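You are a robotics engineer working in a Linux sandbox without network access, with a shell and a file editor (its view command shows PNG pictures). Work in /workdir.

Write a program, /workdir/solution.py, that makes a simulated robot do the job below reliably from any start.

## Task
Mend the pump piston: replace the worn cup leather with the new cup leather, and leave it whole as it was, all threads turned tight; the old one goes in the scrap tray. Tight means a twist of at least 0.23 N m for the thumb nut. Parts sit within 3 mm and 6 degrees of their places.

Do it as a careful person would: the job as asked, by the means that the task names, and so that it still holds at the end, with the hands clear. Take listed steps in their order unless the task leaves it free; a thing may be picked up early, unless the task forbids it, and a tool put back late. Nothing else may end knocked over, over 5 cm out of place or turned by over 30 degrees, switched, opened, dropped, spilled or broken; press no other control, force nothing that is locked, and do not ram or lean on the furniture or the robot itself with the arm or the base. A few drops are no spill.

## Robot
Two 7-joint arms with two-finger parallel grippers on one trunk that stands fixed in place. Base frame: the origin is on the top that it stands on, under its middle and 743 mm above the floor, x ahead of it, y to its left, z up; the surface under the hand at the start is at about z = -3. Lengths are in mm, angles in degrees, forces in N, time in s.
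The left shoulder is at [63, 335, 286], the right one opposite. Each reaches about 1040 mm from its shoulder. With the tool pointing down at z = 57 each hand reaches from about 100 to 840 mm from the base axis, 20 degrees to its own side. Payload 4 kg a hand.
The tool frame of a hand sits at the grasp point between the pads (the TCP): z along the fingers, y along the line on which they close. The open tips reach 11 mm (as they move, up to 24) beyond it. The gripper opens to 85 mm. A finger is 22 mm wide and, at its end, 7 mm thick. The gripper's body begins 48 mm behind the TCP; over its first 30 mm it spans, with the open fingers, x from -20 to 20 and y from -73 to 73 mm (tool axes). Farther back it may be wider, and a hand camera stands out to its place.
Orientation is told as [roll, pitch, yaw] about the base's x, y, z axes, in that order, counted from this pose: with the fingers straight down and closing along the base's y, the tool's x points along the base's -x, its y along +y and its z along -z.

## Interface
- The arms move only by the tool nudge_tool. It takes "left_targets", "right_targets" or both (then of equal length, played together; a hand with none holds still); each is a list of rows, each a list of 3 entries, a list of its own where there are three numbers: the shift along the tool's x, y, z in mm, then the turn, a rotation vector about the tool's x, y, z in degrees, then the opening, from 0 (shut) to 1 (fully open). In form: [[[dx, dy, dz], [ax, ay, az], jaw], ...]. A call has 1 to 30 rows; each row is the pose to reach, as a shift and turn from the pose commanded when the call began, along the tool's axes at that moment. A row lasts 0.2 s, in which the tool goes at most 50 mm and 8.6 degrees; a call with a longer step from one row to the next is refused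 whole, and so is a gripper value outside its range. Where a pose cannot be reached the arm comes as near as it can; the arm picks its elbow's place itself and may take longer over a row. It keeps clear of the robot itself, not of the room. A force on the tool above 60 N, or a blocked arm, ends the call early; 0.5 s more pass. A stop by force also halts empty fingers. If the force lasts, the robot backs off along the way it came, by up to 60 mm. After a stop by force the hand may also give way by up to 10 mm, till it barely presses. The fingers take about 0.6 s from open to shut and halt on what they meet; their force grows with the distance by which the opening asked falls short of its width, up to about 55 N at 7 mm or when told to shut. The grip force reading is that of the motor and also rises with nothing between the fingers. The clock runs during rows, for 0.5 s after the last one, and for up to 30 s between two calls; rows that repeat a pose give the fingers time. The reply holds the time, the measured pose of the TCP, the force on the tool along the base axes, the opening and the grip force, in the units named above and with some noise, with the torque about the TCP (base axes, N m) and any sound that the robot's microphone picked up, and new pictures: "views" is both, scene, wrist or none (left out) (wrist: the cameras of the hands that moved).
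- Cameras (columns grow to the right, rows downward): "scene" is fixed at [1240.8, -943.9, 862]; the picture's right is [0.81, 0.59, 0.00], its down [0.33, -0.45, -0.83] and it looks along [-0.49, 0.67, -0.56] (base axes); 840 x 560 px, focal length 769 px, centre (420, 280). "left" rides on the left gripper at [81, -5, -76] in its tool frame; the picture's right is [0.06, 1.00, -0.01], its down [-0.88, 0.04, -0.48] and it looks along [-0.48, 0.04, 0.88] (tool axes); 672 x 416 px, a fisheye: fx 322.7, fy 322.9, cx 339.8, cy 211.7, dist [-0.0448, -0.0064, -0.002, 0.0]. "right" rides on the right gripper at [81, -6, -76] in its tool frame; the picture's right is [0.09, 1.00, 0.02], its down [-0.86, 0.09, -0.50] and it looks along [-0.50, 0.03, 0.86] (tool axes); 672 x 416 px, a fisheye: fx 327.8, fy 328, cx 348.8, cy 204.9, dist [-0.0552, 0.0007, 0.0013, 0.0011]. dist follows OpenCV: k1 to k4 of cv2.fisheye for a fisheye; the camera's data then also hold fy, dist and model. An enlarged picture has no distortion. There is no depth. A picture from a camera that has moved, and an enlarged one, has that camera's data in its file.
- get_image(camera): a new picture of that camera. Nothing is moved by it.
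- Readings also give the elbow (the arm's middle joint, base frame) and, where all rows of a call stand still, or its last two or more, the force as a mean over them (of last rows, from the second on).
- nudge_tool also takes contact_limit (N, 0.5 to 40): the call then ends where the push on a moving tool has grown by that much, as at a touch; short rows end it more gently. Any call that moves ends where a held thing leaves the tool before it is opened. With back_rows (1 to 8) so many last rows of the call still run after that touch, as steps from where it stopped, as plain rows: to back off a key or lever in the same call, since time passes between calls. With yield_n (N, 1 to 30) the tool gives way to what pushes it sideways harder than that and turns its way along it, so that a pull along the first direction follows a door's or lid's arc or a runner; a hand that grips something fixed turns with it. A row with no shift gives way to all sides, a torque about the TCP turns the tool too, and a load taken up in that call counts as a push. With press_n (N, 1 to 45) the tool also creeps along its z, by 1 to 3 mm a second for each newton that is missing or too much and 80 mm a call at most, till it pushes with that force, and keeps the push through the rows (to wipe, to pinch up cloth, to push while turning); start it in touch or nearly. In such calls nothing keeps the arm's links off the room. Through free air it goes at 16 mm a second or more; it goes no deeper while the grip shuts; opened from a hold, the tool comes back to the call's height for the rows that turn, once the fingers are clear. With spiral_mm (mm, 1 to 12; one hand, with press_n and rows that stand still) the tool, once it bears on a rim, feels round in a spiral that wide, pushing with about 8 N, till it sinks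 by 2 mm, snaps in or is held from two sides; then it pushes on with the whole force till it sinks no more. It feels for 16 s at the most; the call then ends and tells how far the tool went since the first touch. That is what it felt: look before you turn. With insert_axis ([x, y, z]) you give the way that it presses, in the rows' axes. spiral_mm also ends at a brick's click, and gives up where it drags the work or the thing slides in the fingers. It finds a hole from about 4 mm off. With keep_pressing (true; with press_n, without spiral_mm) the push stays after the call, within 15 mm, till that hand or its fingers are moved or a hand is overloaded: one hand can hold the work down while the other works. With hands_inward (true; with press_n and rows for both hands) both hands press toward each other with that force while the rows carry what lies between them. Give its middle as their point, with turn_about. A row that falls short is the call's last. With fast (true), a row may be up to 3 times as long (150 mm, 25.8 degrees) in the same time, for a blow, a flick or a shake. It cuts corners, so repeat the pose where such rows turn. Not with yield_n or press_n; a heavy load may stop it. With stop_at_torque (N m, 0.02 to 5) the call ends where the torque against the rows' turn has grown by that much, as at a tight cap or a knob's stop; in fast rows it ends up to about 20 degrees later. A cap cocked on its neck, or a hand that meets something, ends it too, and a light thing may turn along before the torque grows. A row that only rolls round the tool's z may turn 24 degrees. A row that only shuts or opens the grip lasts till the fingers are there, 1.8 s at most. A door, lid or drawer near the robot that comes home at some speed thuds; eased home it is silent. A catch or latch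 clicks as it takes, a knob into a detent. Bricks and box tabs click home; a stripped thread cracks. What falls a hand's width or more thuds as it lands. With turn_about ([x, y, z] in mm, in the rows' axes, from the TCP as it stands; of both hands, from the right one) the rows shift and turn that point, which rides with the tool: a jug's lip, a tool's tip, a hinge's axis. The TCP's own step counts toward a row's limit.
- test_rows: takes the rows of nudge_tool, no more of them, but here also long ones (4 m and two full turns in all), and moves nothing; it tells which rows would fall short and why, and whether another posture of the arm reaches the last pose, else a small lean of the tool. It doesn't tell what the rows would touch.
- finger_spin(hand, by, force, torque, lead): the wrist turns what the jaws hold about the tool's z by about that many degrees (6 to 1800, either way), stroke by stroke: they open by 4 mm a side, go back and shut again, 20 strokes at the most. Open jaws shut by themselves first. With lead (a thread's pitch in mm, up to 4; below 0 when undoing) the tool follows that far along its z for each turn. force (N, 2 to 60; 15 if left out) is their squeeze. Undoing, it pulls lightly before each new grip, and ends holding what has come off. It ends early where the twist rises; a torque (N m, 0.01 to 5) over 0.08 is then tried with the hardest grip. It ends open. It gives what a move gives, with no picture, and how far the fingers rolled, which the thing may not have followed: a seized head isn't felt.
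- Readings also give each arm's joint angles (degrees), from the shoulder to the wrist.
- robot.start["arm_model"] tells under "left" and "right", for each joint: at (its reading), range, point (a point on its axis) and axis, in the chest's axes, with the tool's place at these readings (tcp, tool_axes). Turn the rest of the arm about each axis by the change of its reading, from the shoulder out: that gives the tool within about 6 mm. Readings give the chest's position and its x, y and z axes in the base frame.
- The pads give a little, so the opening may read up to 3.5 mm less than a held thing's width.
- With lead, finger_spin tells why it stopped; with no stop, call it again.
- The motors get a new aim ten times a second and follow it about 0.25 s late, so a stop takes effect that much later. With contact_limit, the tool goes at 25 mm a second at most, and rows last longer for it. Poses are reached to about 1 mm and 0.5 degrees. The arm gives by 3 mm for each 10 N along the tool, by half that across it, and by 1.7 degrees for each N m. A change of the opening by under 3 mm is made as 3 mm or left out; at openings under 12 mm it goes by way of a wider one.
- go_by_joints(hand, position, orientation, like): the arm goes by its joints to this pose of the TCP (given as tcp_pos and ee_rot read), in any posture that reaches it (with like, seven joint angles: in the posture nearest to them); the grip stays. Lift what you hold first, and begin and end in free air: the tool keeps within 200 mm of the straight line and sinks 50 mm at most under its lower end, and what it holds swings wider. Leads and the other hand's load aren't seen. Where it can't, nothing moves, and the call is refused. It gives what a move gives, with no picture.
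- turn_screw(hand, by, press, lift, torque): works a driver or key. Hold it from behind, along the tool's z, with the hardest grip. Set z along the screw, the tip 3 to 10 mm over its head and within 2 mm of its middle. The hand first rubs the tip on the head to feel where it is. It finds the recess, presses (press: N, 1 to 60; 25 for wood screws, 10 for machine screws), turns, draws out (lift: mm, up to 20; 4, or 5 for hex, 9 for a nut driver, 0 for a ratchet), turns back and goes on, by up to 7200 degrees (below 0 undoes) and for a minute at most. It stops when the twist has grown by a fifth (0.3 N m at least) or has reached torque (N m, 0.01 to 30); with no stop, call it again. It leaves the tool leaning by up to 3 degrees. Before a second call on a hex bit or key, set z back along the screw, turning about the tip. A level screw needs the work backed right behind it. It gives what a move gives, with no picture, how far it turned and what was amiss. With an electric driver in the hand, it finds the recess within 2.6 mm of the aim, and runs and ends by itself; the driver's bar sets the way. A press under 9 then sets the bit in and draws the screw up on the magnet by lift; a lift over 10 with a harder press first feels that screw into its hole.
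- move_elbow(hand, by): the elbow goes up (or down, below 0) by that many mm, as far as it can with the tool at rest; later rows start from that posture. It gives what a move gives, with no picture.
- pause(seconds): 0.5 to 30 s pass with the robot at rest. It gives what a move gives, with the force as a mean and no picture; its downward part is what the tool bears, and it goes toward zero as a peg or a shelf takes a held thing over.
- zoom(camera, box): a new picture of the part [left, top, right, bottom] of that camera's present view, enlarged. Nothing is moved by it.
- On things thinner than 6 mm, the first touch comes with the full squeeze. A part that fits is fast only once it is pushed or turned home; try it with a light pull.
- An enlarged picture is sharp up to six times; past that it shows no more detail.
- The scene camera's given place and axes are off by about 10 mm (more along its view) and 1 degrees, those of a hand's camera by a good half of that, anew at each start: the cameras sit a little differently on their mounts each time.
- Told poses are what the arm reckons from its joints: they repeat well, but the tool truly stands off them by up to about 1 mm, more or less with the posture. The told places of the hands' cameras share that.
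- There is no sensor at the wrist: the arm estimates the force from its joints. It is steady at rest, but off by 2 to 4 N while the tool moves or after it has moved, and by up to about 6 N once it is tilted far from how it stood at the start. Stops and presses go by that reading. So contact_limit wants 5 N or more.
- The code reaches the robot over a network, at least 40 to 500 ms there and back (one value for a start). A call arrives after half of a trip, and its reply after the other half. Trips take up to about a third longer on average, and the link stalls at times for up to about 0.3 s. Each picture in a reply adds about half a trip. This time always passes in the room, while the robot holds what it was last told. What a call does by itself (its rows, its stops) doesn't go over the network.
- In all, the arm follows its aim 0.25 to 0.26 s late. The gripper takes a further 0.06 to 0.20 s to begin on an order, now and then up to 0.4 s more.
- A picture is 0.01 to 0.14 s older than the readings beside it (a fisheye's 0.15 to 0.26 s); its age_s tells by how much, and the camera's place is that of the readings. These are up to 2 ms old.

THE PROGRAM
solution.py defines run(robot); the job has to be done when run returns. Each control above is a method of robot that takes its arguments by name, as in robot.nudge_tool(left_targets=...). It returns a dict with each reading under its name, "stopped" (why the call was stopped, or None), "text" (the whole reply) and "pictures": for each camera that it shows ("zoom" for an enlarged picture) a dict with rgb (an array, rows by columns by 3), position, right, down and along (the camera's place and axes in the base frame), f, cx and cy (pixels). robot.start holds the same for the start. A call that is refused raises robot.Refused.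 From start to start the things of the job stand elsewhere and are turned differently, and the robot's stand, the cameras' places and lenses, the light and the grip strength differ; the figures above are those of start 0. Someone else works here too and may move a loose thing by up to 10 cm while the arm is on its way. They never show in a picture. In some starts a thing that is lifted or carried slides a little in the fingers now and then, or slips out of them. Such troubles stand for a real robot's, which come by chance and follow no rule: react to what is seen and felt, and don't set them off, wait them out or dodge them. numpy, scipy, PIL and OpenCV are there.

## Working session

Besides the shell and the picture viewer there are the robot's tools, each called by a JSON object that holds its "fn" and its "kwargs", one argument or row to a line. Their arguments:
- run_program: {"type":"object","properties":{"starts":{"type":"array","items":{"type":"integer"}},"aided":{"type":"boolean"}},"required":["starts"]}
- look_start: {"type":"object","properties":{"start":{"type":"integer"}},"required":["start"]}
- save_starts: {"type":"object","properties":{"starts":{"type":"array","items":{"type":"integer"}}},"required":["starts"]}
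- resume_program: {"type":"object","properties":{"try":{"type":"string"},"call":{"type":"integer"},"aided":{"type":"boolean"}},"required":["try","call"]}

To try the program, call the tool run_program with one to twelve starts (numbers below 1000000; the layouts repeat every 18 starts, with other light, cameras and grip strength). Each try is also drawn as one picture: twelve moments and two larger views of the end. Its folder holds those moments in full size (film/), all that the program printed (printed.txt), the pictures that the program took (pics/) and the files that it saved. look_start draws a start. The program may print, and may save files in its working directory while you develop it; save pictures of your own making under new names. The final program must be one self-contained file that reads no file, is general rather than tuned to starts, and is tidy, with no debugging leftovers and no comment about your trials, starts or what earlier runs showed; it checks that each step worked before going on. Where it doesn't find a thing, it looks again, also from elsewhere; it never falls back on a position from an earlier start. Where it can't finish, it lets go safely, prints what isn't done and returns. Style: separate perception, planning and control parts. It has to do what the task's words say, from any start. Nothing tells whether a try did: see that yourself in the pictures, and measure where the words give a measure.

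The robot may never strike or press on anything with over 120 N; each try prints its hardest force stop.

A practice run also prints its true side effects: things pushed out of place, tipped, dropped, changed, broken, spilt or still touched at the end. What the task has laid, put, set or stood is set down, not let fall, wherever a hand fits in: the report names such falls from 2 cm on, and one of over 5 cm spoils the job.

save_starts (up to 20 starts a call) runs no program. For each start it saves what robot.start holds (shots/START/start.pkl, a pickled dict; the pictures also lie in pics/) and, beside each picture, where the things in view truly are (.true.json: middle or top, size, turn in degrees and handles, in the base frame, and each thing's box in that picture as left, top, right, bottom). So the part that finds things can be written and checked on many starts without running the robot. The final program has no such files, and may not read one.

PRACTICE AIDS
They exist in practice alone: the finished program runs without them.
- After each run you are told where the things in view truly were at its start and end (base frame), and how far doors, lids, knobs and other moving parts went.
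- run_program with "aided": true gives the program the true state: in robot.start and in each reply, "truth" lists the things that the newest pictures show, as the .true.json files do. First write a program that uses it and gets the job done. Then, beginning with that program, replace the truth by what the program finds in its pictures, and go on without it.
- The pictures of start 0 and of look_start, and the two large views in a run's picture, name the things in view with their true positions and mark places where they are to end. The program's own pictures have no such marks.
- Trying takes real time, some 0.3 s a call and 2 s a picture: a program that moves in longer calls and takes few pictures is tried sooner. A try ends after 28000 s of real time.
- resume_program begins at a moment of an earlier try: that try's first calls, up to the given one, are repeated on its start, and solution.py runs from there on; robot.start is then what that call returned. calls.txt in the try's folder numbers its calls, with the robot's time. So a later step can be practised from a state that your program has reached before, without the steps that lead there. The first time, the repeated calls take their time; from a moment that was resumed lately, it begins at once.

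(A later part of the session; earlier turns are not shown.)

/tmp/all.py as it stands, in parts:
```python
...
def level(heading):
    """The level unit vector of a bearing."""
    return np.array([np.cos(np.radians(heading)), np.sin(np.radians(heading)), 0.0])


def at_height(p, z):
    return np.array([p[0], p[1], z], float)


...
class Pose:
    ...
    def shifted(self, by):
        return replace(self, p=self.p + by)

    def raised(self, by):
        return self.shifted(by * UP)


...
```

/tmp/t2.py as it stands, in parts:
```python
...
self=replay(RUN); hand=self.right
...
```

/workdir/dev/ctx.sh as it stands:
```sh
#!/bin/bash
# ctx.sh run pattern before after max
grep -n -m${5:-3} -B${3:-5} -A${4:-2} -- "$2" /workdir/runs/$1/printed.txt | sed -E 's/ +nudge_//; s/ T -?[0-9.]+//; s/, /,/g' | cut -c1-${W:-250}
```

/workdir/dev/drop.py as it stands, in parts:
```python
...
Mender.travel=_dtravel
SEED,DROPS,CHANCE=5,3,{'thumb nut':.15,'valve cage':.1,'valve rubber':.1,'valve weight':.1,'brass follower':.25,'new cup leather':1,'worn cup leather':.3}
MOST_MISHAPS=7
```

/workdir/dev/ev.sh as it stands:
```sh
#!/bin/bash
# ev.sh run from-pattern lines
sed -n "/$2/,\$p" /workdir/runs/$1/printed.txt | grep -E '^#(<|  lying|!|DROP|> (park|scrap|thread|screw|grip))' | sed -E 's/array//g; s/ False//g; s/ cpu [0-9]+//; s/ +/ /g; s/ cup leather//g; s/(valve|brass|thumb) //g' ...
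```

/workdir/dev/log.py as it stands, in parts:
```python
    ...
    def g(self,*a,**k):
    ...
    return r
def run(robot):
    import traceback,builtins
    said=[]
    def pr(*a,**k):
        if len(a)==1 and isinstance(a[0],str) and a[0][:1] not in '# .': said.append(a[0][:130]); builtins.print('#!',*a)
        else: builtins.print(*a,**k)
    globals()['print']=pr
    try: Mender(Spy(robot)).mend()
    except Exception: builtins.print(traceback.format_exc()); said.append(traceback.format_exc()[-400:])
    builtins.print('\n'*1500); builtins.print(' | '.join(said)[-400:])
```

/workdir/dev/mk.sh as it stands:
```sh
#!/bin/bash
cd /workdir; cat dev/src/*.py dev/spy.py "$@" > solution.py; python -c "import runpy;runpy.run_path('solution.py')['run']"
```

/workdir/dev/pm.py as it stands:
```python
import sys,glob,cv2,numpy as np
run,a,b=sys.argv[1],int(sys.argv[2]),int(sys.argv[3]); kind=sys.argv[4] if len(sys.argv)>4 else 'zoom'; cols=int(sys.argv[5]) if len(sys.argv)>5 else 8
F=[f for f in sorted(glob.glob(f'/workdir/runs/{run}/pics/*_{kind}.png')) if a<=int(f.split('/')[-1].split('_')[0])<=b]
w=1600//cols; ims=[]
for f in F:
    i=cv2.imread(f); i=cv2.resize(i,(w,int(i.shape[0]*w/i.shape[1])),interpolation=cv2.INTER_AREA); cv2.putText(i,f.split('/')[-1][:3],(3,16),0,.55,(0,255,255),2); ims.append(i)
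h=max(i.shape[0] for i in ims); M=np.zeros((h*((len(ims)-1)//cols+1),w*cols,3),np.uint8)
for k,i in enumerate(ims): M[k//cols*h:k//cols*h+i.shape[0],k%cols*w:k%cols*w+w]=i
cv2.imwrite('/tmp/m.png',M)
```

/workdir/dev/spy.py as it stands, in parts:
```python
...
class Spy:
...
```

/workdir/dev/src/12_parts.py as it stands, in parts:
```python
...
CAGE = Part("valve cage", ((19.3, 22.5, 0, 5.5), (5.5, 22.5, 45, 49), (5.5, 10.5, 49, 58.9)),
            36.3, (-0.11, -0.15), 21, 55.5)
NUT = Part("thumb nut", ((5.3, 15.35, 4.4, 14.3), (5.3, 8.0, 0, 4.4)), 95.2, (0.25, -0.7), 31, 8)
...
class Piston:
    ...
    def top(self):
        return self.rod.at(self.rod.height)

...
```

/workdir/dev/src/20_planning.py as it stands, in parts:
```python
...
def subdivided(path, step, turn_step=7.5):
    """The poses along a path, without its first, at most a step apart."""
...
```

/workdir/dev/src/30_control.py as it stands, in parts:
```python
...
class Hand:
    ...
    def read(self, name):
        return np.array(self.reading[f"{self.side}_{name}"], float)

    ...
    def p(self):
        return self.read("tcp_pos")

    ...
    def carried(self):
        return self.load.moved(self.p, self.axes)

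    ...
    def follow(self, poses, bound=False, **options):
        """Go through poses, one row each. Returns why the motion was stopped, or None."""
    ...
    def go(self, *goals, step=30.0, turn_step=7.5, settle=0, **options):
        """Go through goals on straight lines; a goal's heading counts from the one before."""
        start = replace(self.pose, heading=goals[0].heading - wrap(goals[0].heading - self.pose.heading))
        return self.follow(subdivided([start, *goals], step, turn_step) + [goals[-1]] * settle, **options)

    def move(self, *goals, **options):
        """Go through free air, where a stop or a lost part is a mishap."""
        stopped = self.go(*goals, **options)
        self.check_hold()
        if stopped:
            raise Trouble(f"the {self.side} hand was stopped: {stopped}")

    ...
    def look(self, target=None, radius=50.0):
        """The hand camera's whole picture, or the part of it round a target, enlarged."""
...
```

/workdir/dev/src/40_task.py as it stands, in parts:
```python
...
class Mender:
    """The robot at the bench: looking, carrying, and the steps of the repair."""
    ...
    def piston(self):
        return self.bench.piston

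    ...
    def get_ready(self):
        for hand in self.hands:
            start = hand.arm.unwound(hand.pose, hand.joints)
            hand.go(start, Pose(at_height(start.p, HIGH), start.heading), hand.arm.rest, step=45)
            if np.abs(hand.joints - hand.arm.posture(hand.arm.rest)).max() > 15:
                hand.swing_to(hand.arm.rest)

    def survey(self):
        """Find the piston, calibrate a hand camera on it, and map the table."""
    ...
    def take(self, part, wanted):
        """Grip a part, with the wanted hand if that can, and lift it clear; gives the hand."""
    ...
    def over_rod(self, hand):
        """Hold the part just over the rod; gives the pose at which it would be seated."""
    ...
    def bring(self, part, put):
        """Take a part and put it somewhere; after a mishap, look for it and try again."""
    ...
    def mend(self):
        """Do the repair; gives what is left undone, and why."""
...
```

View /workdir/runs/032_start117/film.png

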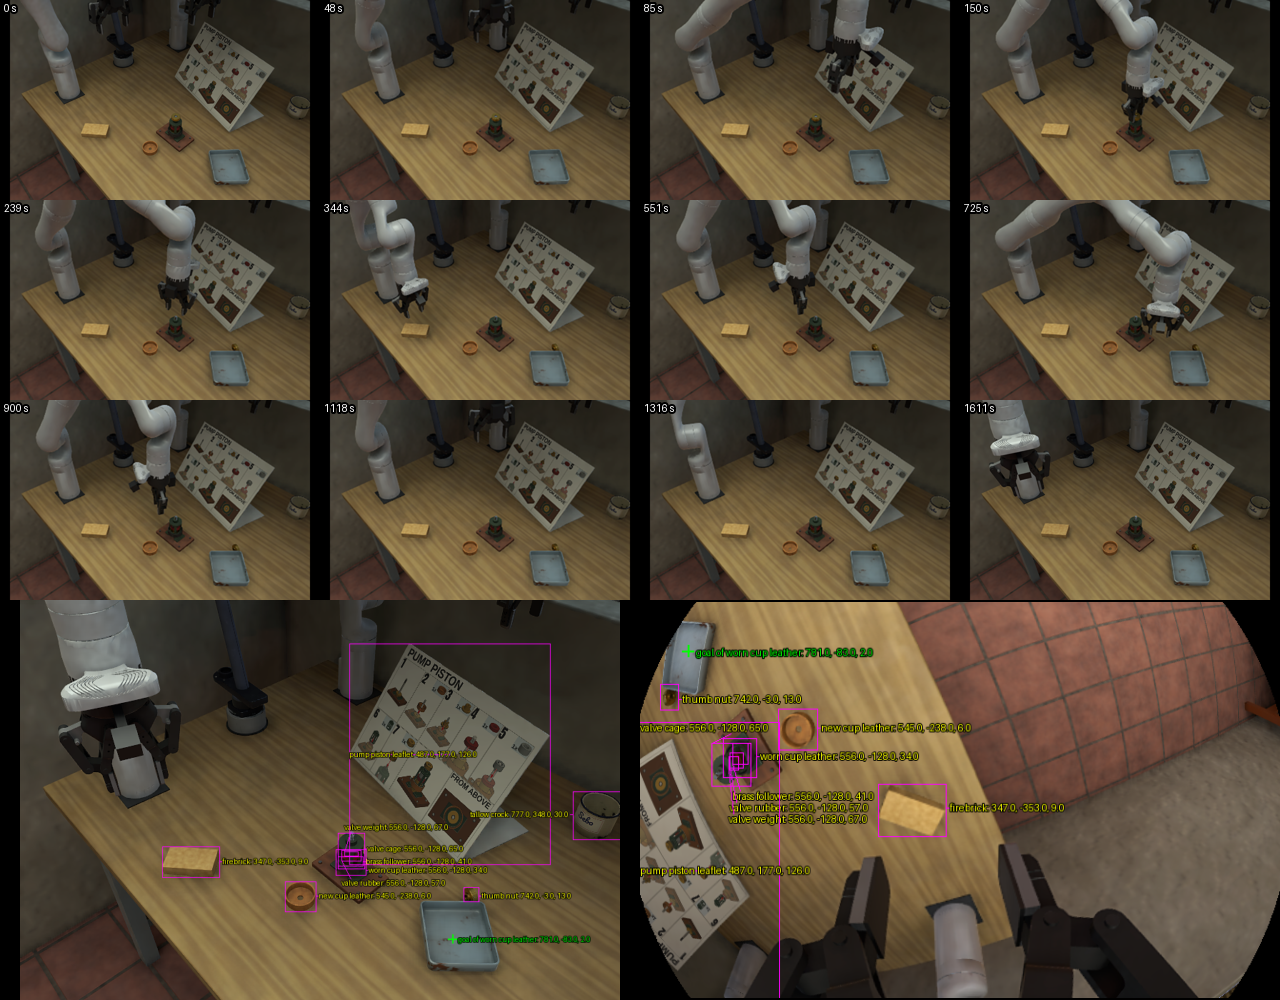

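```bash
cd /workdir && python dev/pm.py 032_start117 130 345 zoom 10; cat dev/off.py; cat dev/rp.py; cat runs/032_start117/pics/152_zoom.json | tr -d ' \n' | cut -c1-400
```

```text
import glob,pickle,sys,time
exec(''.join(open(f).read() for f in sorted(glob.glob('/workdir/dev/src/*.py'))))
np.set_printoptions(precision=2,suppress=True,linewidth=200)
def load(run):
    m=pickle.load(open(f'/workdir/runs/{run}/meta.pkl','rb')); f=sorted(glob.glob(f'/workdir/runs/{run}/pics/*.png'),key=lambda x:int(x.split('/')[-1].split('_')[0]))[3:]
    for x,p in zip(m,f):
        x['file']=p; x['T']={t['name']:t for t in (x['truth'] or [])[::-1]}
    return m
def view(x):
    pic=dict(x['pic'],rgb=cv2.imread(x['file'])[...,::-1].copy()); s=x['cam']; r=x['read']
    hand=None if s=='scene' else (np.array(r[s+'_tcp_pos']),Rotation.from_euler('xyz',r[s+'_ee_rot'],degrees=True).as_matrix()@TOOL_DOWN,r[s+'_width'])
    return View.of(pic,hand)
def draw(v,*solids,k=1,im=None):
    if im is None: im=cv2.resize(v.picture['rgb'][...,::-1].copy(),None,fx=k,fy=k,interpolation=cv2.INTER_CUBIC)
    for s in solids:
        p,n,_=shown_outline(v,s,1.5)
        for q in v.project(p): cv2.circle(im,tuple(np.int32(((q+.5)*k-.5)*16)),12,(255,255,0),-1,cv2.LINE_AA,4)
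    return im
def mont(ims,cols,w,out='/tmp/m.png'):
    ims=[cv2.resize(i,(w,int(i.shape[0]*w/i.shape[1])),interpolation=cv2.INTER_AREA) for i in ims]; h=max(i.shape[0] for i in ims)
    M=np.zeros((h*((len(ims)-1)//cols+1),w*cols,3),np.uint8)
    for k,i in enumerate(ims): M[k//cols*h:k//cols*h+i.shape[0],k%cols*w:k%cols*w+w]=i
    cv2.imwrite(out,M)
import json
def shot(n):
    st=pickle.load(open(f'/workdir/shots/{n}/start.pkl','rb')); T={}
    for f in glob.glob(f'/workdir/shots/{n}/**/*.true.json',recursive=True):
        j=json.load(open(f))
        for t in (j if isinstance(j,list) else j['things']): T.setdefault(t['name'],{}).update(t)
    V={c:View.of(p,None if c=='scene' else (np.array(st[c+'_tcp_pos']),Rotation.from_euler('xyz',st[c+'_ee_rot'],degrees=True).as_matrix()@TOOL_DOWN,85.)) for c,p in st['pictures'].items()}
    return st,V,T
SHOTS=list(range(20))+[31,49,67,85]

class End(BaseException): pass
class Replay:
    class Refused(Exception): pass
    def __init__(s,run,upto=10**9):
        s.R=[]; s.n=0; s.upto=upto; f=open(f'/workdir/runs/{run}/replies.pkl','rb'); s.T={}
        while True:
            try: s.R.append(pickle.load(f))
            except EOFError: break
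        files=sorted(glob.glob(f'/workdir/runs/{run}/pics/*.png'),key=lambda x:int(x.split('/')[-1].split('_')[0]))
        for _,r in s.R:
            for c,p in r['pictures'].items():
                p['file']=next(x for x in files if c in x.split('/')[-1] or c=='zoom'); files.remove(p['file'])
        s.start=s.get(0)
    def get(s,k):
        r=s.R[k][1]
        for t in r.get('truth') or []: s.T.setdefault(t['name'],{}).update(t)
        if 'refused' in r: raise s.Refused(r['refused'])
        return dict(r,pictures={c:dict(p,rgb=cv2.imread(p['file'])[...,::-1].copy()) for c,p in r['pictures'].items()})
    def __getattr__(s,name):
        def f(**kw):
            s.n+=1
            if s.n>s.upto or s.n>=len(s.R): raise End()
            if s.R[s.n][0]!=name: print('diverged at',s.n,name,s.R[s.n][0]); raise End()
            return s.get(s.n)
        return f
def replay(run,upto=10**9):
    M=Mender(Replay(run,upto))
    try: M.mend()
    except End: pass
    return M
def hmap(h,foot,marks=()):
    im=cv2.applyColorMap(np.uint8(np.sqrt(h/300)*255),cv2.COLORMAP_JET); im=cv2.resize(im,None,fx=6,fy=6,interpolation=cv2.INTER_NEAREST)
    for p,r in marks: cv2.circle(im,tuple(np.int32((np.array(p[:2])-foot[:2]+525)*.6)),int(r*.6),(255,255,255),1)
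    return im[::-1].copy()
# exec after setting RUN: gives replay(RUN,upto) with the code of that run
exec(open('/workdir/dev/off.py').read())
import re,io,contextlib,os
_p=f'/workdir/runs/{RUN}/solution.py'
exec(open(_p if os.path.exists(_p) else f'/workdir/dev/sols/{RUN[:3]}.py').read())
np.set_printoptions(precision=2,suppress=True,linewidth=200)
Replay.tag=''
def callof(run,pat,k=0,after='#DROP'):
    return int(re.findall(pat+r'.* call (\d+)',open(f'/workdir/runs/{run}/printed.txt').read().split(after)[-1])[k])
_replay=replay
def replay(run,upto=10**9):
    for l in ('_dropped','_rng'):
        if l in globals(): globals()[l].clear()
    with contextlib.redirect_stdout(io.StringIO()) as o: M=_replay(run,upto)
    if 'diverged' in o.getvalue(): print(o.getvalue()[-200:])
    return M
{"position":[752.8,8.8,258.6],"right":[0.8107,-0.5846,0.0319],"down":[-0.5697,-0.8002,-0.1875],"along":[0.1352,0.1339,-0.9817],"f":1705.3,"cx":400.6,"cy":-122.0,"age_s":0.211}
```

View /tmp/m.png

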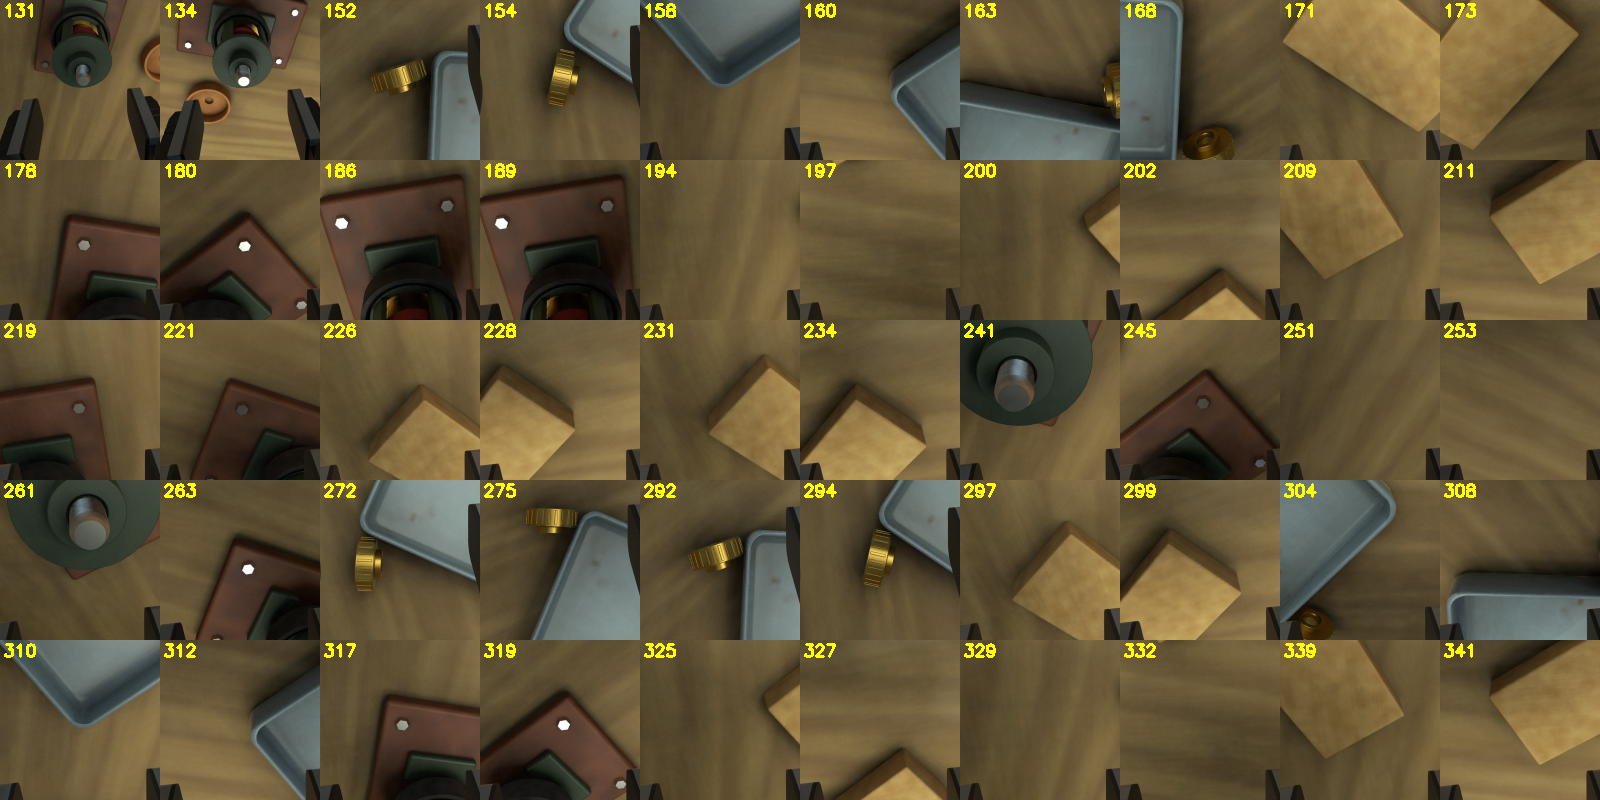

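```bash
cd /workdir && ls runs/032_start122/pics | grep png | sed -n 20,50p | tr '\n' ' '; python dev/pm.py 032_start122 100 200 zoom 8; cat dev/src/14_table.py; sed -n 140,338p dev/src/10_perception.py
```

```text
127_zoom.png 129_zoom.png 134_right.png 137_right.png 140_right.png 142_right.png 146_zoom.png 149_zoom.png 153_zoom.png 156_zoom.png 162_zoom.png 168_zoom.png 173_zoom.png 176_zoom.png 180_zoom.png 183_zoom.png 186_right.png 188_right.png 190_zoom.png 193_zoom.png 195_right.png 197_zoom.png 200_zoom.png 202_right.png 206_zoom.png 210_zoom.png 215_right.png 218_zoom.png 220_zoom.png 223_right.png 225_zoom.png TALLEST = 300.0  # taken for the height of whatever no view has seen past
TRAY_FLOOR, TRAY_RIM = 4.0, 26.0
PLATE = np.array([130.0, 80.0, 10.0])  # under the piston, at scale 1
JAWS = np.array([64.0, 44.0, 22.0])    # that hold it on the plate


def level_grid(centre, reach, step):
    """Points on the level of a centre, as rows by columns by 3."""
    x, y = np.meshgrid(span(reach, step), span(reach, step))
    return centre + np.dstack([x, y, 0 * x])


def round_about(view, piston):
    """Points on the table round the piston that a view shows."""
    points = piston.foot + [radius * level(angle) for radius in range(100, 300, 10) for angle in range(0, 360, 4)]
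    return points[view.shows(points)]


def hue_off_table(view, piston):
    """Per pixel, how its hue differs from the table's."""
    hues = hue(cv2.GaussianBlur(view.tones, (0, 0), 1.0))
    return hues - np.median(view.lookup(hues, round_about(view, piston)), axis=0)


def bare_table(view, piston):
    """The pixels of a wide view that show the bare table top."""
    steep = np.linalg.norm(ndimage.gaussian_gradient_magnitude(view.tones, 0.7, axes=(0, 1)), axis=2) > 0.085
    alike = np.linalg.norm(hue_off_table(view, piston) / [0.06, 0.13], axis=2) < 1
    patches, _ = ndimage.label(ndimage.binary_opening(alike & ~steep, iterations=3))
    counts = np.bincount(view.lookup(patches, round_about(view, piston)))
    large = np.flatnonzero(counts[1:] > 0.08 * counts.sum()) + 1
    return ndimage.binary_dilation(np.isin(patches, large))


@dataclass(frozen=True, eq=False)
class Oblong:
    """A plate or tray: the middle of its floor, its sides, the first side's bearing, and its rim over the floor."""
    p: np.ndarray
    size: np.ndarray
    heading: float
    rim: float = 0.0

    def inset(self, points):
        """How far inside the outline the points lie."""
        local = (points - self.p) @ np.column_stack([level(self.heading), level(self.heading + 90)])
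        return (self.size / 2 - np.abs(local)).min(-1)


def tray_in(view, piston):
    """The tray as a blue-grey oblong that a wide view shows whole, or None."""
    grid = level_grid(piston.foot, 520, 2.0)
    blue = hue_off_table(view, piston) @ [-1, 1]
    foot, rim = (view.lookup(blue, grid + z * UP) for z in (0, TRAY_RIM))
    found = []
    for least in np.arange(0.1, 0.8, 0.08):
        mask = ndimage.binary_fill_holes(foot > least) & ndimage.binary_fill_holes(rim > least)
        mask = cv2.morphologyEx(np.uint8(mask), cv2.MORPH_OPEN, cv2.getStructuringElement(cv2.MORPH_ELLIPSE, (9, 9)))
        for contour in cv2.findContours(mask, cv2.RETR_EXTERNAL, cv2.CHAIN_APPROX_NONE)[0]:
            middle, sides, heading = cv2.minAreaRect(contour)
            tray = Oblong(grid[0, 0] + at_height(np.multiply(middle, 2), TRAY_FLOOR), np.multiply(sides, 2),
                          heading, TRAY_RIM - TRAY_FLOOR)
            if 80 < tray.size.min() < 130 and 100 < tray.size.max() < 165:
                full, inset = cv2.contourArea(contour) / np.prod(sides), tray.inset(grid)
                shade = np.median(foot[inset > 0])
                if full > 0.86 and shade > 0.22 and view.shows(grid[inset > -4] + TRAY_RIM * UP).all():
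                    found.append((shade + full - abs(least / shade - 0.3), tray))
    return max(found, key=lambda one: one[0], default=(0, None))[1]


class Bench:
    """What is known of the table: the piston, the tray, the parts' places, and how high the rest may be."""

    def __init__(self, piston, views):
        self.piston, self.tray = piston, None
        self.places = {part: piston.seated(part) for part in (WORN, *STACK)}
        self.grid = level_grid(piston.foot, 520, 10.0)
        self.heights = np.full(self.grid.shape[:2], TALLEST)
        for view in views:
            self.take_in(view)
        size, jaws = piston.scale * PLATE, piston.scale * JAWS
        plates = [Oblong(piston.foot + size * UP, size[:2], heading) for heading in range(0, 180, 2)]
        self.plate = max(plates, key=lambda plate: np.mean(self.heights[plate.inset(self.grid) > -4] > 0))
        self.jaws = Oblong(piston.foot + jaws * UP, jaws[:2], self.plate.heading)
        self.heights[self.plate.inset(self.grid) > -30] = 0

    def away_from(self, p):
        return np.linalg.norm((self.grid - p)[..., :2], axis=2)

    def take_in(self, view):
        """Lower the heights to where a wide view sees the table past them, and note the tray."""
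        bare = np.pad(bare_table(view, self.piston)[1:-1, 1:-1], 1)
        for z in np.arange(0, TALLEST, 10.0):
            self.heights[view.lookup(bare, self.grid + z * UP) & (self.heights > z)] = z
        tray = tray_in(view, self.piston)
        if tray:
            self.tray = tray
            self.heights[tray.inset(self.grid) > -15] = 0

    def place(self, part, solid):
        self.places[part] = solid
        self.heights[self.away_from(solid.middle) < solid.radius + 13 + solid.height / 2 * (solid.lean > 30)] = 0

    def on_rod(self, part):
        return part in self.places and apart(self.places[part].middle, self.piston.foot) < 8

    def is_seated(self, part):
        return self.on_rod(part) and abs(self.places[part].foot[2] - self.piston.seated(part).foot[2]) < 4

    def in_tray(self, solid):
        return self.tray.inset(solid.middle) > solid.radius - 5

    def in_the_open(self, solid, share=0.6):
        """Whether there is a share of bare table round a solid, unlike round a picture on the leaflet."""
        return np.mean(self.heights[np.abs(self.away_from(solid.middle) - solid.radius - 25) < 10] < 45) > share

    def floors(self, p, reach):
        """The point at each height at which something within reach of it may rest."""
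        raised = [at_height(p, floor.p[2]) for floor in (self.plate, self.tray) if floor.inset(p) > -reach]
        return [at_height(p, self.piston.table), *raised]

    def changed_spots(self, pairs, part):
        """Where a part may have come to lie, the likeliest first; each pair is two wide views from one place."""
        grid = level_grid(self.piston.foot + 10 * UP, 480, 3.0)
        points = grid.reshape(-1, 3)
        known = [replace(solid, tubes=np.array([(0, solid.radius + 5, -3, solid.height + 4)]))
                 for solid in (self.piston.outside(), *self.places.values())]
        changes = []
        for before, now in pairs:
            tones = now.lookup(now.tones, grid)
            change = tones - before.lookup(before.tones, grid)
            change = np.linalg.norm(change - ndimage.median_filter(change, (25, 25, 1)), axis=2).clip(0, 0.5)
            change *= (before.shows(points) & now.past(*known).shows(points)).reshape(change.shape)
            change *= part.likeness(hue(tones)) * (1 - 0.6 * now.lookup(bare_table(now, self.piston), grid))
            changes.append(ndimage.gaussian_filter(ndimage.grey_opening(change, 3), 3))
        scores = np.average(np.sort(changes, axis=0)[-2:], axis=0, weights=[3, 1]).ravel()
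        return [points[k] for k in best_apart(points, scores, 10, 45)
                if scores[k] > 0.03 and self.in_the_open(part.solid(points[k], 1.0), 0.3)]

    def likely_places(self, view, part):
        """Where a wide view may show a part on the table, the best first."""
        solid = part.solid(self.piston.foot, self.piston.scale)
        shifts, scores = scanned(view, solid, 420)
        for taken in [self.piston.rod, *self.places.values()]:
            scores[np.linalg.norm((solid.foot + shifts - taken.foot)[:, :2], axis=1) < 30] = 0
        found = [(scores[k], solid.moved(shifts[k])) for k in best_apart(shifts, scores, 12, 20)]
        found = [(score * part.likeness(hue_of(view, solid)), solid) for score, solid in found
                 if self.in_the_open(solid)]
        return [solid for score, solid in sorted(found, key=lambda one: -one[0]) if score > 0.25]


            for radius, height in itertools.product((inner, outer), (low, high)):
                angles = np.linspace(0, 2 * np.pi, int(2 * np.pi * radius / spacing), endpoint=False)
                spokes = np.outer(np.cos(angles), first) + np.outer(np.sin(angles), second)
                points.append(self.at(height) + radius * spokes)
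                tangents.append(np.cross(self.axis, spokes))
            if np.linalg.norm(to_eye) > 1.3 * outer:
                heights = np.arange(low + spacing / 2, high, spacing)
                for side in (-1, 1):
                    angle = np.radians(bearing(to_eye)) + side * np.arccos(outer / np.linalg.norm(to_eye))
                    points.append(self.at(heights[:, None]) + outer * (np.cos(angle) * first + np.sin(angle) * second))
                    tangents.append(np.tile(self.axis, (len(heights), 1)))
        points, tangents = np.vstack(points), np.vstack(tangents)
        seen = ~self.hides(points + silhouette * (points - eye), eye)
        return points[seen], tangents[seen]

    def surface(self, eye):
        """Points spread over the faces that can be seen from a place."""
        first, second = across(self.axis)
        points = []
        for (inner, outer, low, high), share in itertools.product(self.tubes, (0.3, 0.8)):
            ring = inner + share * (outer - inner)
            for radius, height, width in ((ring, low, outer - inner), (ring, high, outer - inner),
                                          (outer, low + share * (high - low), high - low)):
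                angles = np.linspace(0, 2 * np.pi, int(radius * width / 8), endpoint=False)[:, None]
                points.append(self.at(height) + radius * (np.cos(angles) * first + np.sin(angles) * second))
        points = np.vstack(points)
        return points[~self.hides(points, eye)]

    def hides(self, points, eye, skin=0.15):
        frame = np.array([*across(self.axis), self.axis])
        start, way = (points - self.foot) @ frame.T, (eye - points) @ frame.T + 1e-9
        nearest = -(start[:, :2] * way[:, :2]).sum(1) / (way[:, :2] ** 2).sum(1)
        hidden = np.zeros(len(points), bool)
        for inner, outer, low, high in self.tubes:
            ends = np.sort(np.clip((np.array([[low + skin], [high - skin]]) - start[:, 2]) / way[:, 2], 0, 1), 0)
            shares = np.vstack([ends, np.clip(nearest, *ends)])
            radii = np.linalg.norm(start[:, :2] + shares[..., None] * way[:, :2], axis=-1)
            hidden |= (ends[1] > ends[0]) & (radii.min(0) < outer - skin) & (radii.max(0) > inner + skin)
        return hidden


def shown_outline(view, solid, spacing, silhouette=False):
    """The outline's points that a view shows, their normals in the picture, and their share."""
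    points, tangents = solid.outline(view.eye, spacing, silhouette)
    shown = view.shows(points)
    return points[shown], view.normals(points[shown], tangents[shown]), shown.mean()


def agreement(view, solid, shifts=np.zeros((1, 3)), spacing=1.0, silhouette=False):
    """How well the picture's edges follow the solid's outline, from 0 to 1, for each shift."""
    points, normals, share = shown_outline(view, solid, spacing, silhouette)
    if share < 0.4:
        return np.zeros(len(shifts))
    return view.edge_fit(points + shifts[:, None], normals).mean(1)


def nearest_edges(view, pixels, normals, reach):
    """How far along its normal the likeliest edge lies from each pixel, and how clear it is."""
    steps = np.arange(-2 * reach, 2 * reach + 0.1, 0.25)
    track = np.float32(pixels[:, None] + steps[:, None] * normals[:, None])
    profile = cv2.remap(view.tones, track, None, cv2.INTER_CUBIC, borderMode=cv2.BORDER_REPLICATE)
    slope = np.linalg.norm(ndimage.gaussian_filter1d(profile, 2, axis=1, order=1, mode="nearest"), axis=2) / 0.25
    crest = slope >= ndimage.maximum_filter1d(slope, 7, axis=1)
    merit = crest * slope ** 2 / (slope ** 2 + 0.04 ** 2) * np.exp(-0.5 * (steps / reach) ** 2)
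    return steps[merit.argmax(1)], merit.max(1)


def edge_misfit(view, solid, reach):
    """Pair the outline with edges within reach; gives the misfit as a function of view and solid."""
    points, normals, _ = shown_outline(view, solid, 1.0)
    if len(points) < 10:
        return lambda *_: np.zeros(0)
    reach = max(reach * view.pixels_per_mm(solid.middle), 1.2)
    pixels = view.project(points)
    gaps, clarity = nearest_edges(view, pixels, normals, reach)

    def misfit(new_view, new):
        rotation = turn(np.degrees(np.cross(solid.axis, new.axis)))
        moved = new.foot + new.radius / solid.radius * (points - solid.foot) @ rotation.T
        miss = (((new_view.project(moved) - pixels) * normals).sum(1) - gaps) / (0.3 * reach)
        return np.sign(miss) * np.sqrt(0.2 * clarity * np.log1p(miss ** 2))

    return misfit


def adjusted(build, x, spread):
    """The numbers x for which the (view, solid) pairs of build(x) lie best on the pictures' edges."""
    first = x
    for reach in (1.5, 1.1, 0.8, 0.5, 0.4):
        misfits = [edge_misfit(view, solid, reach) for view, solid in build(x)]
        x = least_squares(lambda x: np.concatenate([(x - first) / spread] + [
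            misfit(*pair) for misfit, pair in zip(misfits, build(x))]), x, max_nfev=8).x
    return x


def fitted(views, solid, rise=8.0, lean=0.01):
    """The solid moved onto the pictures' edges; rise and lean tell how far off its height and axis may be."""
    hinges = np.array(across(solid.axis))

    def moved(x):
        return solid.moved(x[:3], turn(x[3:] @ hinges), solid.middle)

    spread = np.array([8, 8, rise, lean, lean])
    return moved(adjusted(lambda x: [(view, moved(x)) for view in views], np.zeros(5), spread))


def clearness(view, solid, silhouette=False):
    """How clearly the picture shows the solid just there, from 0 to 1."""
    return float(agreement(view.coarsened(solid.middle, 3.0), solid, silhouette=silhouette)[0])


def evidence(views, solid, share):
    """How clearly pictures show a solid, by its silhouette and for a share by all its edges."""
    return np.mean([(1 - share) * clearness(view, solid, True) + share * clearness(view, solid) for view in views])


def span(reach, step):
    return step * np.arange(-int(reach / step), int(reach / step) + 1)


def best_apart(places, scores, count, gap):
    """The indices of the best places that keep a gap between them."""
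    scores, chosen = scores.astype(float), []
    while len(chosen) < count and scores.max() > 0:
        chosen.append(scores.argmax())
        scores[np.linalg.norm(places - places[chosen[-1]], axis=1) < gap] = 0
    return chosen


def located(view, solid, reach, rise, lean=0.01):
    """The solid where the picture shows it best, within reach sideways and rise in height."""
    sight = solid.middle - view.eye
    slant = sight / max(abs(sight[2]), 0.3 * np.linalg.norm(sight))
    sideways = np.array([(x, y, 0) for x in span(reach, 1.0) for y in span(reach, 1.0)])
    depths = span(rise, 0.8 * np.linalg.norm(sight) / solid.radius / np.linalg.norm(slant))
    shifts = np.vstack([sideways + depth * slant for depth in depths])
    scores = agreement(view.coarsened(solid.middle, 1.5), solid, shifts, 3.0)
    tries = [fitted([view], solid.moved(shifts[k]), rise, lean) for k in best_apart(shifts, scores, 3, 2.5)]
    return max(tries or [solid], key=lambda found: clearness(view, found))


def lying(views, solid, side, spots, reach):
    """The solid in the pose, of all that rest within reach of some spots, that pictures show best.

    Poses in which it can lie by itself, on a face or at the lean of its side, are favoured.
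    """
    coarse = [view.coarsened(spots[0], 1.0) for view in views]

    def best_first(axes, spots, reach):
        shifts = np.array(list(itertools.product(span(reach, 1.5), span(reach, 1.5), [0])))
        found = []
        for axis, spot in itertools.product(axes, spots):
            guess = solid.pointing(axis).resting(spot)
            scores = sum(agreement(view, guess, shifts, 3.0, True) for view in coarse)
            found.append((scores.max(), guess.moved(shifts[scores.argmax()])))
        return [guess for _, guess in sorted(found, key=lambda one: -one[0])]

    guesses = best_first([np.cos(lean) * UP + np.sin(lean) * level(heading) for lean in np.linspace(0, np.pi, 11)
                          for heading in np.linspace(0, 360, int(24 * np.sin(lean)) + 1, endpoint=False)], spots, reach)
    tries = [fitted(views, guess, 2) for guess in guesses if abs(guess.axis[2]) > 0.99]
    nods = np.array(list(itertools.product(span(0.1, 0.1), repeat=2)))
    for guess in guesses[:10]:
        axes = unit(guess.axis + nods @ np.array(across(guess.axis)))
        tries.append(fitted(views, best_first(axes, [at_height(guess.middle, guess.lowest)], 5)[0], 4, 10))
    rests = np.array([0, side, 180])

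    def merit(found, share):
        return evidence(views, found, share) + 0.05 * (np.abs(rests - found.lean).min() < 6)

    best = max(tries, key=lambda found: merit(found, 0.55))
    other_way = fitted(views, best.pointing(-best.axis), 4, 0.01 if abs(best.axis[2]) > 0.99 else 10)
    return max(best, other_way, key=lambda found: merit(found, 0.8))


def hue(tones):
    """Red and blue against green, of tones on the log scale."""
    return tones[..., [0, 2]] - tones[..., [1]]


def hue_of(view, solid):
    points = solid.surface(view.eye)
    points = points[view.shows(points)]
    return np.median(hue(view.lookup(view.tones, points)), axis=0) if len(points) else np.full(2, np.nan)


def scanned(view, solid, reach, tile=60.0):
    """Level shifts of the solid, up to reach, and how well the picture agrees with each."""
    shifts, scores = [np.zeros((1, 3))], [np.zeros(1)]
    for corner in itertools.product(span(reach + tile / 2, tile), span(reach + tile / 2, tile), [0]):
        there = solid.moved(np.array(corner))
        grain = view.pixels_per_mm(there.middle)
        if view.shows(there.middle[None])[0] and grain * there.radius > 8:
            steps = span(tile / 2, 1.2 / grain)
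            within = np.array(list(itertools.product(steps, steps, [0])))
            shifts.append(corner + within)
            scores.append(agreement(view, there, within, 3.0))
    return np.vstack(shifts), np.concatenate(scores)
```

View /tmp/m.png

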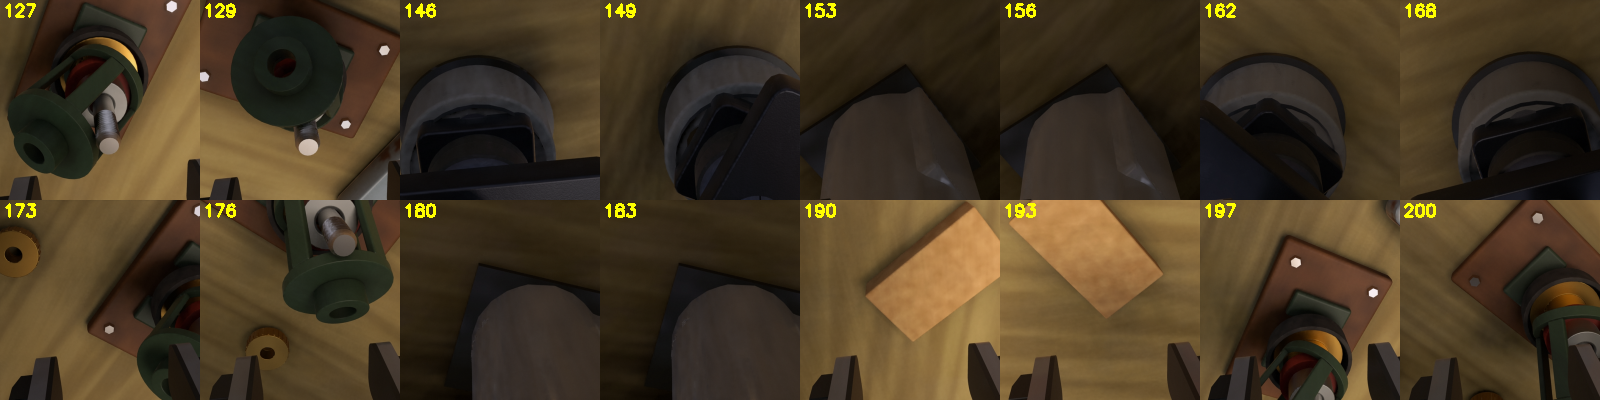

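```bash
cd /workdir && python dev/pm.py 032_start120 255 335 zoom 8; sed -n 268,320p runs/032_start120/calls.txt | awk '{printf "%s:%s:%s ",$1,$2,substr($4,1,1)}'; grep -n "valve cage" dev/spy.py | head -2; cat dev/spy.py
```

```text
268:619.0:n 269:622.5:n 270:623.9:n 271:625.7:n 272:626.9:n 273:628.1:n 274:630.2:n 275:630.3:z 276:634.5:n 277:634.6:z 278:642.9:m 279:648.7:n 280:649.5:n 281:651.3:n 282:652.6:n 283:654.2:n 284:657.9:n 285:658.0:z 286:659.7:n 287:665.7:n 288:672.3:n 289:673.7:n 290:676.4:n 291:679.9:n 292:681.4:n 293:683.1:n 294:684.5:n 295:685.7:n 296:688.9:n 297:689.0:z 298:693.6:n 299:693.6:z 300:701.9:m 301:704.1:n 302:705.0:n 303:706.9:n 304:708.4:n 305:710.0:n 306:714.5:n 307:714.6:z 308:716.4:n 309:722.7:n 310:739.9:n 311:742.1:n 312:743.3:n 313:745.3:n 314:747.7:n 315:747.8:z 316:751.5:n 317:751.6:z 318:756.5:n 319:757.3:n 320:759.1:n import pickle,time
np.set_printoptions(precision=1,suppress=True,linewidth=200)
SKIP=('clock','chest','_tcp_pos','_ee_rot','_force','_mean force','_wrist_torque','_width','_grip_force','_joint angles','_elbow','joints allow','head pan','stopped')
class Spy:
    def __init__(s,robot):
        s.r=robot; s.start=robot.start; s.Refused=robot.Refused; s.T={t['name']:t for t in robot.start.get('truth') or []}; s.meta=[]; s.tag=''; s.last=robot.start; s.t0=time.time(); s.n=0; s.keep('start',robot.start)
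    def keep(s,name,r):
        with open('replies.pkl','ab') as f: pickle.dump((name,dict(r,pictures={c:{k:v for k,v in p.items() if k!='rgb'} for c,p in (r.get('pictures') or {}).items()})),f)
    def __getattr__(s,name):
        def f(**kw):
            s.n+=1
            try: r=getattr(s.r,name)(**kw)
            except s.Refused as e: s.keep(name,dict(refused=str(e))); raise
            s.keep(name,r)
            for t in r.get('truth') or []: s.T.setdefault(t['name'],{}).update(t)
            if 'clock' in r and 'left_width' in r and name not in('get_image','zoom'):
                s.last=r
                side=kw.get('hand') or ('left' if 'left_targets' in kw else 'right'); g=lambda k:r.get(side+'_'+k)
                extra=[l for l in r['text'].split('\n') if not any(k in l.split(':')[0] for k in SKIP)]
                print(' ',name[:6],r['clock'],int(time.time()-s.t0),side[0],g('tcp_pos'),g('ee_rot'),'F',g('mean force') or g('force'),'T',g('wrist_torque')[2],'w',g('width'),g('grip_force'),'j',np.round(g('joint angles')).astype(int).tolist(),(r['stopped'] or '')[:110],extra or '')
            for c,p in (r.get('pictures') or {}).items():
                s.meta.append(dict(tag=s.tag,cam=kw.get('camera',c),kind=c,pic={k:v for k,v in p.items() if k!='rgb'},truth=r.get('truth'),read={k:v for k,v in s.last.items() if 'tcp' in k or 'rot' in k or 'width' in k}))
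                pickle.dump(s.meta,open('meta.pkl','wb'))
            return r
        return f
```

View /tmp/m.png

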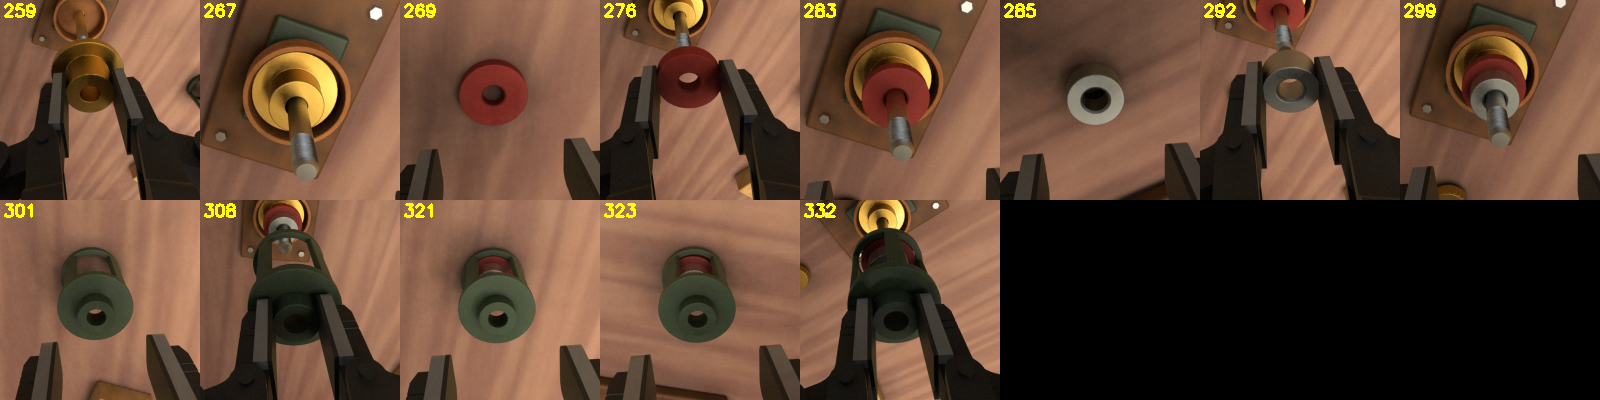

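```bash
cd /workdir && python - <<'E'
s=open('dev/log.py').read()
i=s.index('def run(robot):')
s=s[:i]+'''def run(robot):
    import traceback,builtins
    said=[]; f=open('log.txt','w',buffering=1)
    def pr(*a,**k):
        if len(a)==1 and isinstance(a[0],str) and a[0][:1] not in '# .': said.append(a[0][:70].replace(' slipped out of the fingers','!').replace('cup leather','').replace('valve ','').replace('thumb ','').replace('brass ','').replace('the ','')); builtins.print('#!',*a,file=f)
        else: builtins.print(*a,**k,file=f)
    globals()['print']=pr
    try: Mender(Spy(robot)).mend()
    except Exception: builtins.print(traceback.format_exc(),file=f); said.append(traceback.format_exc()[-400:])
    builtins.print(' | '.join(said)[-500:])
'''
open('dev/log.py','w').write(s)
E
sed -i 's/printed.txt/log.txt/g' dev/ev.sh dev/ctx.sh dev/rp.py
cat > dev/cagetest.py <<'E'


def _mend(self):
    self.get_ready(); self.survey(); self.bring(NUT,self.park)
    hand=self.take(CAGE,self.main); g=np.random.default_rng(int(self.piston.foot[0]*10))
    pose=self.over_rod(hand); top=hand.pose; T=self.robot.T; z0=T['valve rubber']['centre'][2]
    for k in range(36):
        d=(1.5,2,2.5)[k%3]; off=d*level(g.uniform(0,360))
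        P=replace(top,heading=top.heading+g.uniform(-25,25)).shifted(off); Q=replace(P,heading=P.heading-90)
        hand.move(Q.raised(10),settle=1); hand.move(Q,step=5,settle=1); e=hand.p-P.p
        at=lambda X,h: replace(X,p=at_height(X.p,pose.p[2]+h*self.scale))
        if not hand.go(at(Q,29),step=4,contact_limit=8,bound=True):
            if not hand.go(at(P,19),step=1,contact_limit=10,bound=True):
                hand.go(at(P,-6),step=2.5,contact_limit=10,bound=True)
        a=hand.p-pose.p; ft=hand.carried.foot-self.piston.foot; b=None
        if a[2]>8:
            H=hand.pose; b=[]
            for n in (8,8,20,30):
                hand.follow(subdivided([H,replace(H,heading=H.heading+32),replace(H,heading=H.heading-32),H],30,8),press_n=n); H=hand.pose; b.append(round(hand.p[2]-pose.p[2]))
                if b[-1]<8: break
        c=hand.p[2]-pose.p[2]
        hand.move(hand.pose.raised(top.p[2]+10-hand.p[2]),step=8); hand.look(hand.carried.foot,60)
        dz=T['valve rubber']['centre'][2]-z0
        print('#T' if b is not None or dz>2 else '#U',k,d,'first',a,'again',b,'end %.0f'%c,'rubber %.0f'%dz)
        if dz>5: break
Mender.mend=_mend
E
dev/mk.sh dev/log.py dev/cagetest.py; for r in runs/025* runs/031*; do awk '/^#> thread/{p=$3" "$4} /spiral|first touch/{print FILENAME,p}' $r/printed.txt; done | sort | uniq -c
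```

```text
      1 runs/025_start18/printed.txt valve cage
      1 runs/025_start20/printed.txt valve rubber
      1 runs/025_start24/printed.txt valve rubber
```

{"fn": "run_program", "kwargs": {
  "starts": [18,100,101],
  "aided": true
}}

```text
start 18: the program ran to its end; ended at 328 s after 151 calls; force stops 0; side effects: piston cage is still touched; picture: runs/033_start18/film.png
truly, at the start (base frame, mm): new cup leather middle [551.0, 51.0, 5.0], turned -109.0 degrees; brass follower middle [589.0, -119.0, 39.0], turned -5.0 degrees; valve rubber middle [589.0, -119.0, 54.0], turned -5.0 degrees; valve weight middle [589.0, -119.0, 64.0], turned -5.0 degrees; valve cage middle [589.0, -119.0, 62.0], turned -5.0 degrees; thumb nut middle [589.0, -119.0, 99.0], turned -5.0 degrees; worn cup leather middle [589.0, -119.0, 32.0], turned -5.0 degrees; scrap tray top [878.0, -144.0, 0.0], turned 3.0 degrees; pump piston leaflet middle [517.0, 223.0, 139.0], turned -7.0 degrees; firebrick middle [342.0, -280.0, 8.0], turned -23.0 degrees
truly, at the end (base frame, mm): new cup leather middle [551.0, 51.0, 5.0], turned -109.0 degrees; brass follower middle [589.0, -119.0, 39.0], turned -7.0 degrees; valve rubber middle [589.0, -118.0, 136.0], turned 8.0 degrees; valve weight middle [589.0, -118.0, 146.0], turned 8.0 degrees; valve cage middle [590.0, -118.0, 144.0], turned -28.0 degrees; thumb nut middle [569.0, -230.0, 4.0], turned -65.0 degrees; worn cup leather middle [589.0, -119.0, 32.0], turned -7.0 degrees; scrap tray top [878.0, -144.0, 0.0], turned 3.0 degrees; pump piston leaflet middle [517.0, 223.0, 139.0], turned -7.0 degrees; scrap tray middle [878.0, -144.0, 8.0], turned 3.0 degrees; firebrick middle [342.0, -280.0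, 8.0], turned -23.0 degrees

start 100: the program ran to its end; ended at 619 s after 252 calls; force stops 0; side effects: piston cage is still touched; picture: runs/033_start100/film.png
truly, at the start (base frame, mm): new cup leather middle [576.0, 2.0, -1.0], turned -103.0 degrees; brass follower middle [535.0, -97.0, 32.0], turned 5.0 degrees; valve rubber middle [535.0, -97.0, 47.0], turned 5.0 degrees; valve weight middle [535.0, -97.0, 57.0], turned 5.0 degrees; valve cage middle [535.0, -97.0, 55.0], turned 5.0 degrees; thumb nut middle [535.0, -97.0, 90.0], turned 5.0 degrees; worn cup leather middle [535.0, -97.0, 25.0], turned 5.0 degrees; scrap tray top [831.0, -63.0, -5.0], turned -4.0 degrees; pump piston leaflet middle [495.0, 258.0, 122.0], turned 22.0 degrees; firebrick middle [314.0, -316.0, 2.0], turned 4.0 degrees
truly, at the end (base frame, mm): new cup leather middle [576.0, 2.0, -1.0], turned -103.0 degrees; brass follower middle [535.0, -96.0, 32.0], turned 6.0 degrees; valve rubber middle [535.0, -96.0, 128.0], turned 33.0 degrees; valve weight middle [535.0, -96.0, 138.0], turned -2.0 degrees; valve cage middle [534.0, -95.0, 141.0], turned -11.0 degrees; thumb nut middle [575.0, -204.0, -2.0], turned -165.0 degrees; worn cup leather middle [535.0, -97.0, 25.0], turned 5.0 degrees; scrap tray top [831.0, -63.0, -5.0], turned -4.0 degrees; pump piston leaflet middle [495.0, 258.0, 122.0], turned 22.0 degrees; scrap tray middle [831.0, -63.0, 3.0], turned -4.0 degrees; firebrick middle [314.0, -316.0, 2.0], turned 4.0 degrees; tallow crock middle [748.0, 376.0, 22.0], turned 24.0 degrees

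start 101: the program ran to its end; ended at 317 s after 141 calls; force stops 0; side effects: piston cage is still touched; picture: runs/033_start101/film.png
truly, at the start (base frame, mm): new cup leather middle [430.0, -105.0, -1.0], turned 87.0 degrees; brass follower middle [464.0, -9.0, 32.0], turned 6.0 degrees; valve rubber middle [464.0, -9.0, 47.0], turned 6.0 degrees; valve weight middle [464.0, -9.0, 57.0], turned 6.0 degrees; valve cage middle [464.0, -9.0, 55.0], turned 6.0 degrees; thumb nut middle [464.0, -9.0, 92.0], turned 68.0 degrees; worn cup leather middle [464.0, -9.0, 25.0], turned 6.0 degrees; scrap tray top [736.0, 32.0, -5.0], turned 13.0 degrees; pump piston leaflet middle [424.0, 297.0, 117.0], turned 19.0 degrees; firebrick middle [301.0, -171.0, 2.0], turned -7.0 degrees
truly, at the end (base frame, mm): new cup leather middle [430.0, -105.0, -1.0], turned 87.0 degrees; brass follower middle [464.0, -9.0, 32.0], turned 5.0 degrees; valve rubber middle [465.0, -9.0, 118.0], turned 6.0 degrees; valve weight middle [465.0, -9.0, 127.0], turned 78.0 degrees; valve cage middle [466.0, -8.0, 141.0], turned 5.0 degrees; thumb nut middle [484.0, 103.0, -2.0], turned 14.0 degrees; worn cup leather middle [464.0, -9.0, 25.0], turned 5.0 degrees; scrap tray top [736.0, 32.0, -5.0], turned 13.0 degrees; firebrick middle [301.0, -171.0, 2.0], turned -7.0 degrees; pump piston leaflet middle [424.0, 297.0, 117.0], turned 19.0 degrees; scrap tray middle [736.0, 32.0, 3.0], turned 13.0 degrees; tallow crock middle [750.0, 436.0, 21.0], turned -8.0 degrees
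```

```bash
cd /workdir && for r in runs/033*; do echo == $r $(grep -c '^#U' $r/log.txt); grep '^#T' $r/log.txt | cut -c4-170; done
```

```text
== runs/033_start100 16
16 2 first [ 3.2  1.5 27.3] again [27, 27, 27, 27] end 27 rubber 0
17 2.5 first [-0.3  3.6 27.2] again [27, 27, 27, 27] end 27 rubber 0
18 1.5 first [0.5 0.  4. ] again None end 4 rubber 81
== runs/033_start101 2
2 2.5 first [ 0.7  3.5 27.1] again [27, 27, 27, 27] end 27 rubber 0
3 1.5 first [ 0.3  0.1 -0. ] again None end -0 rubber 71
== runs/033_start18 2
2 2.5 first [ 0.5  0.6 24.8] again [0] end -0 rubber 82
```

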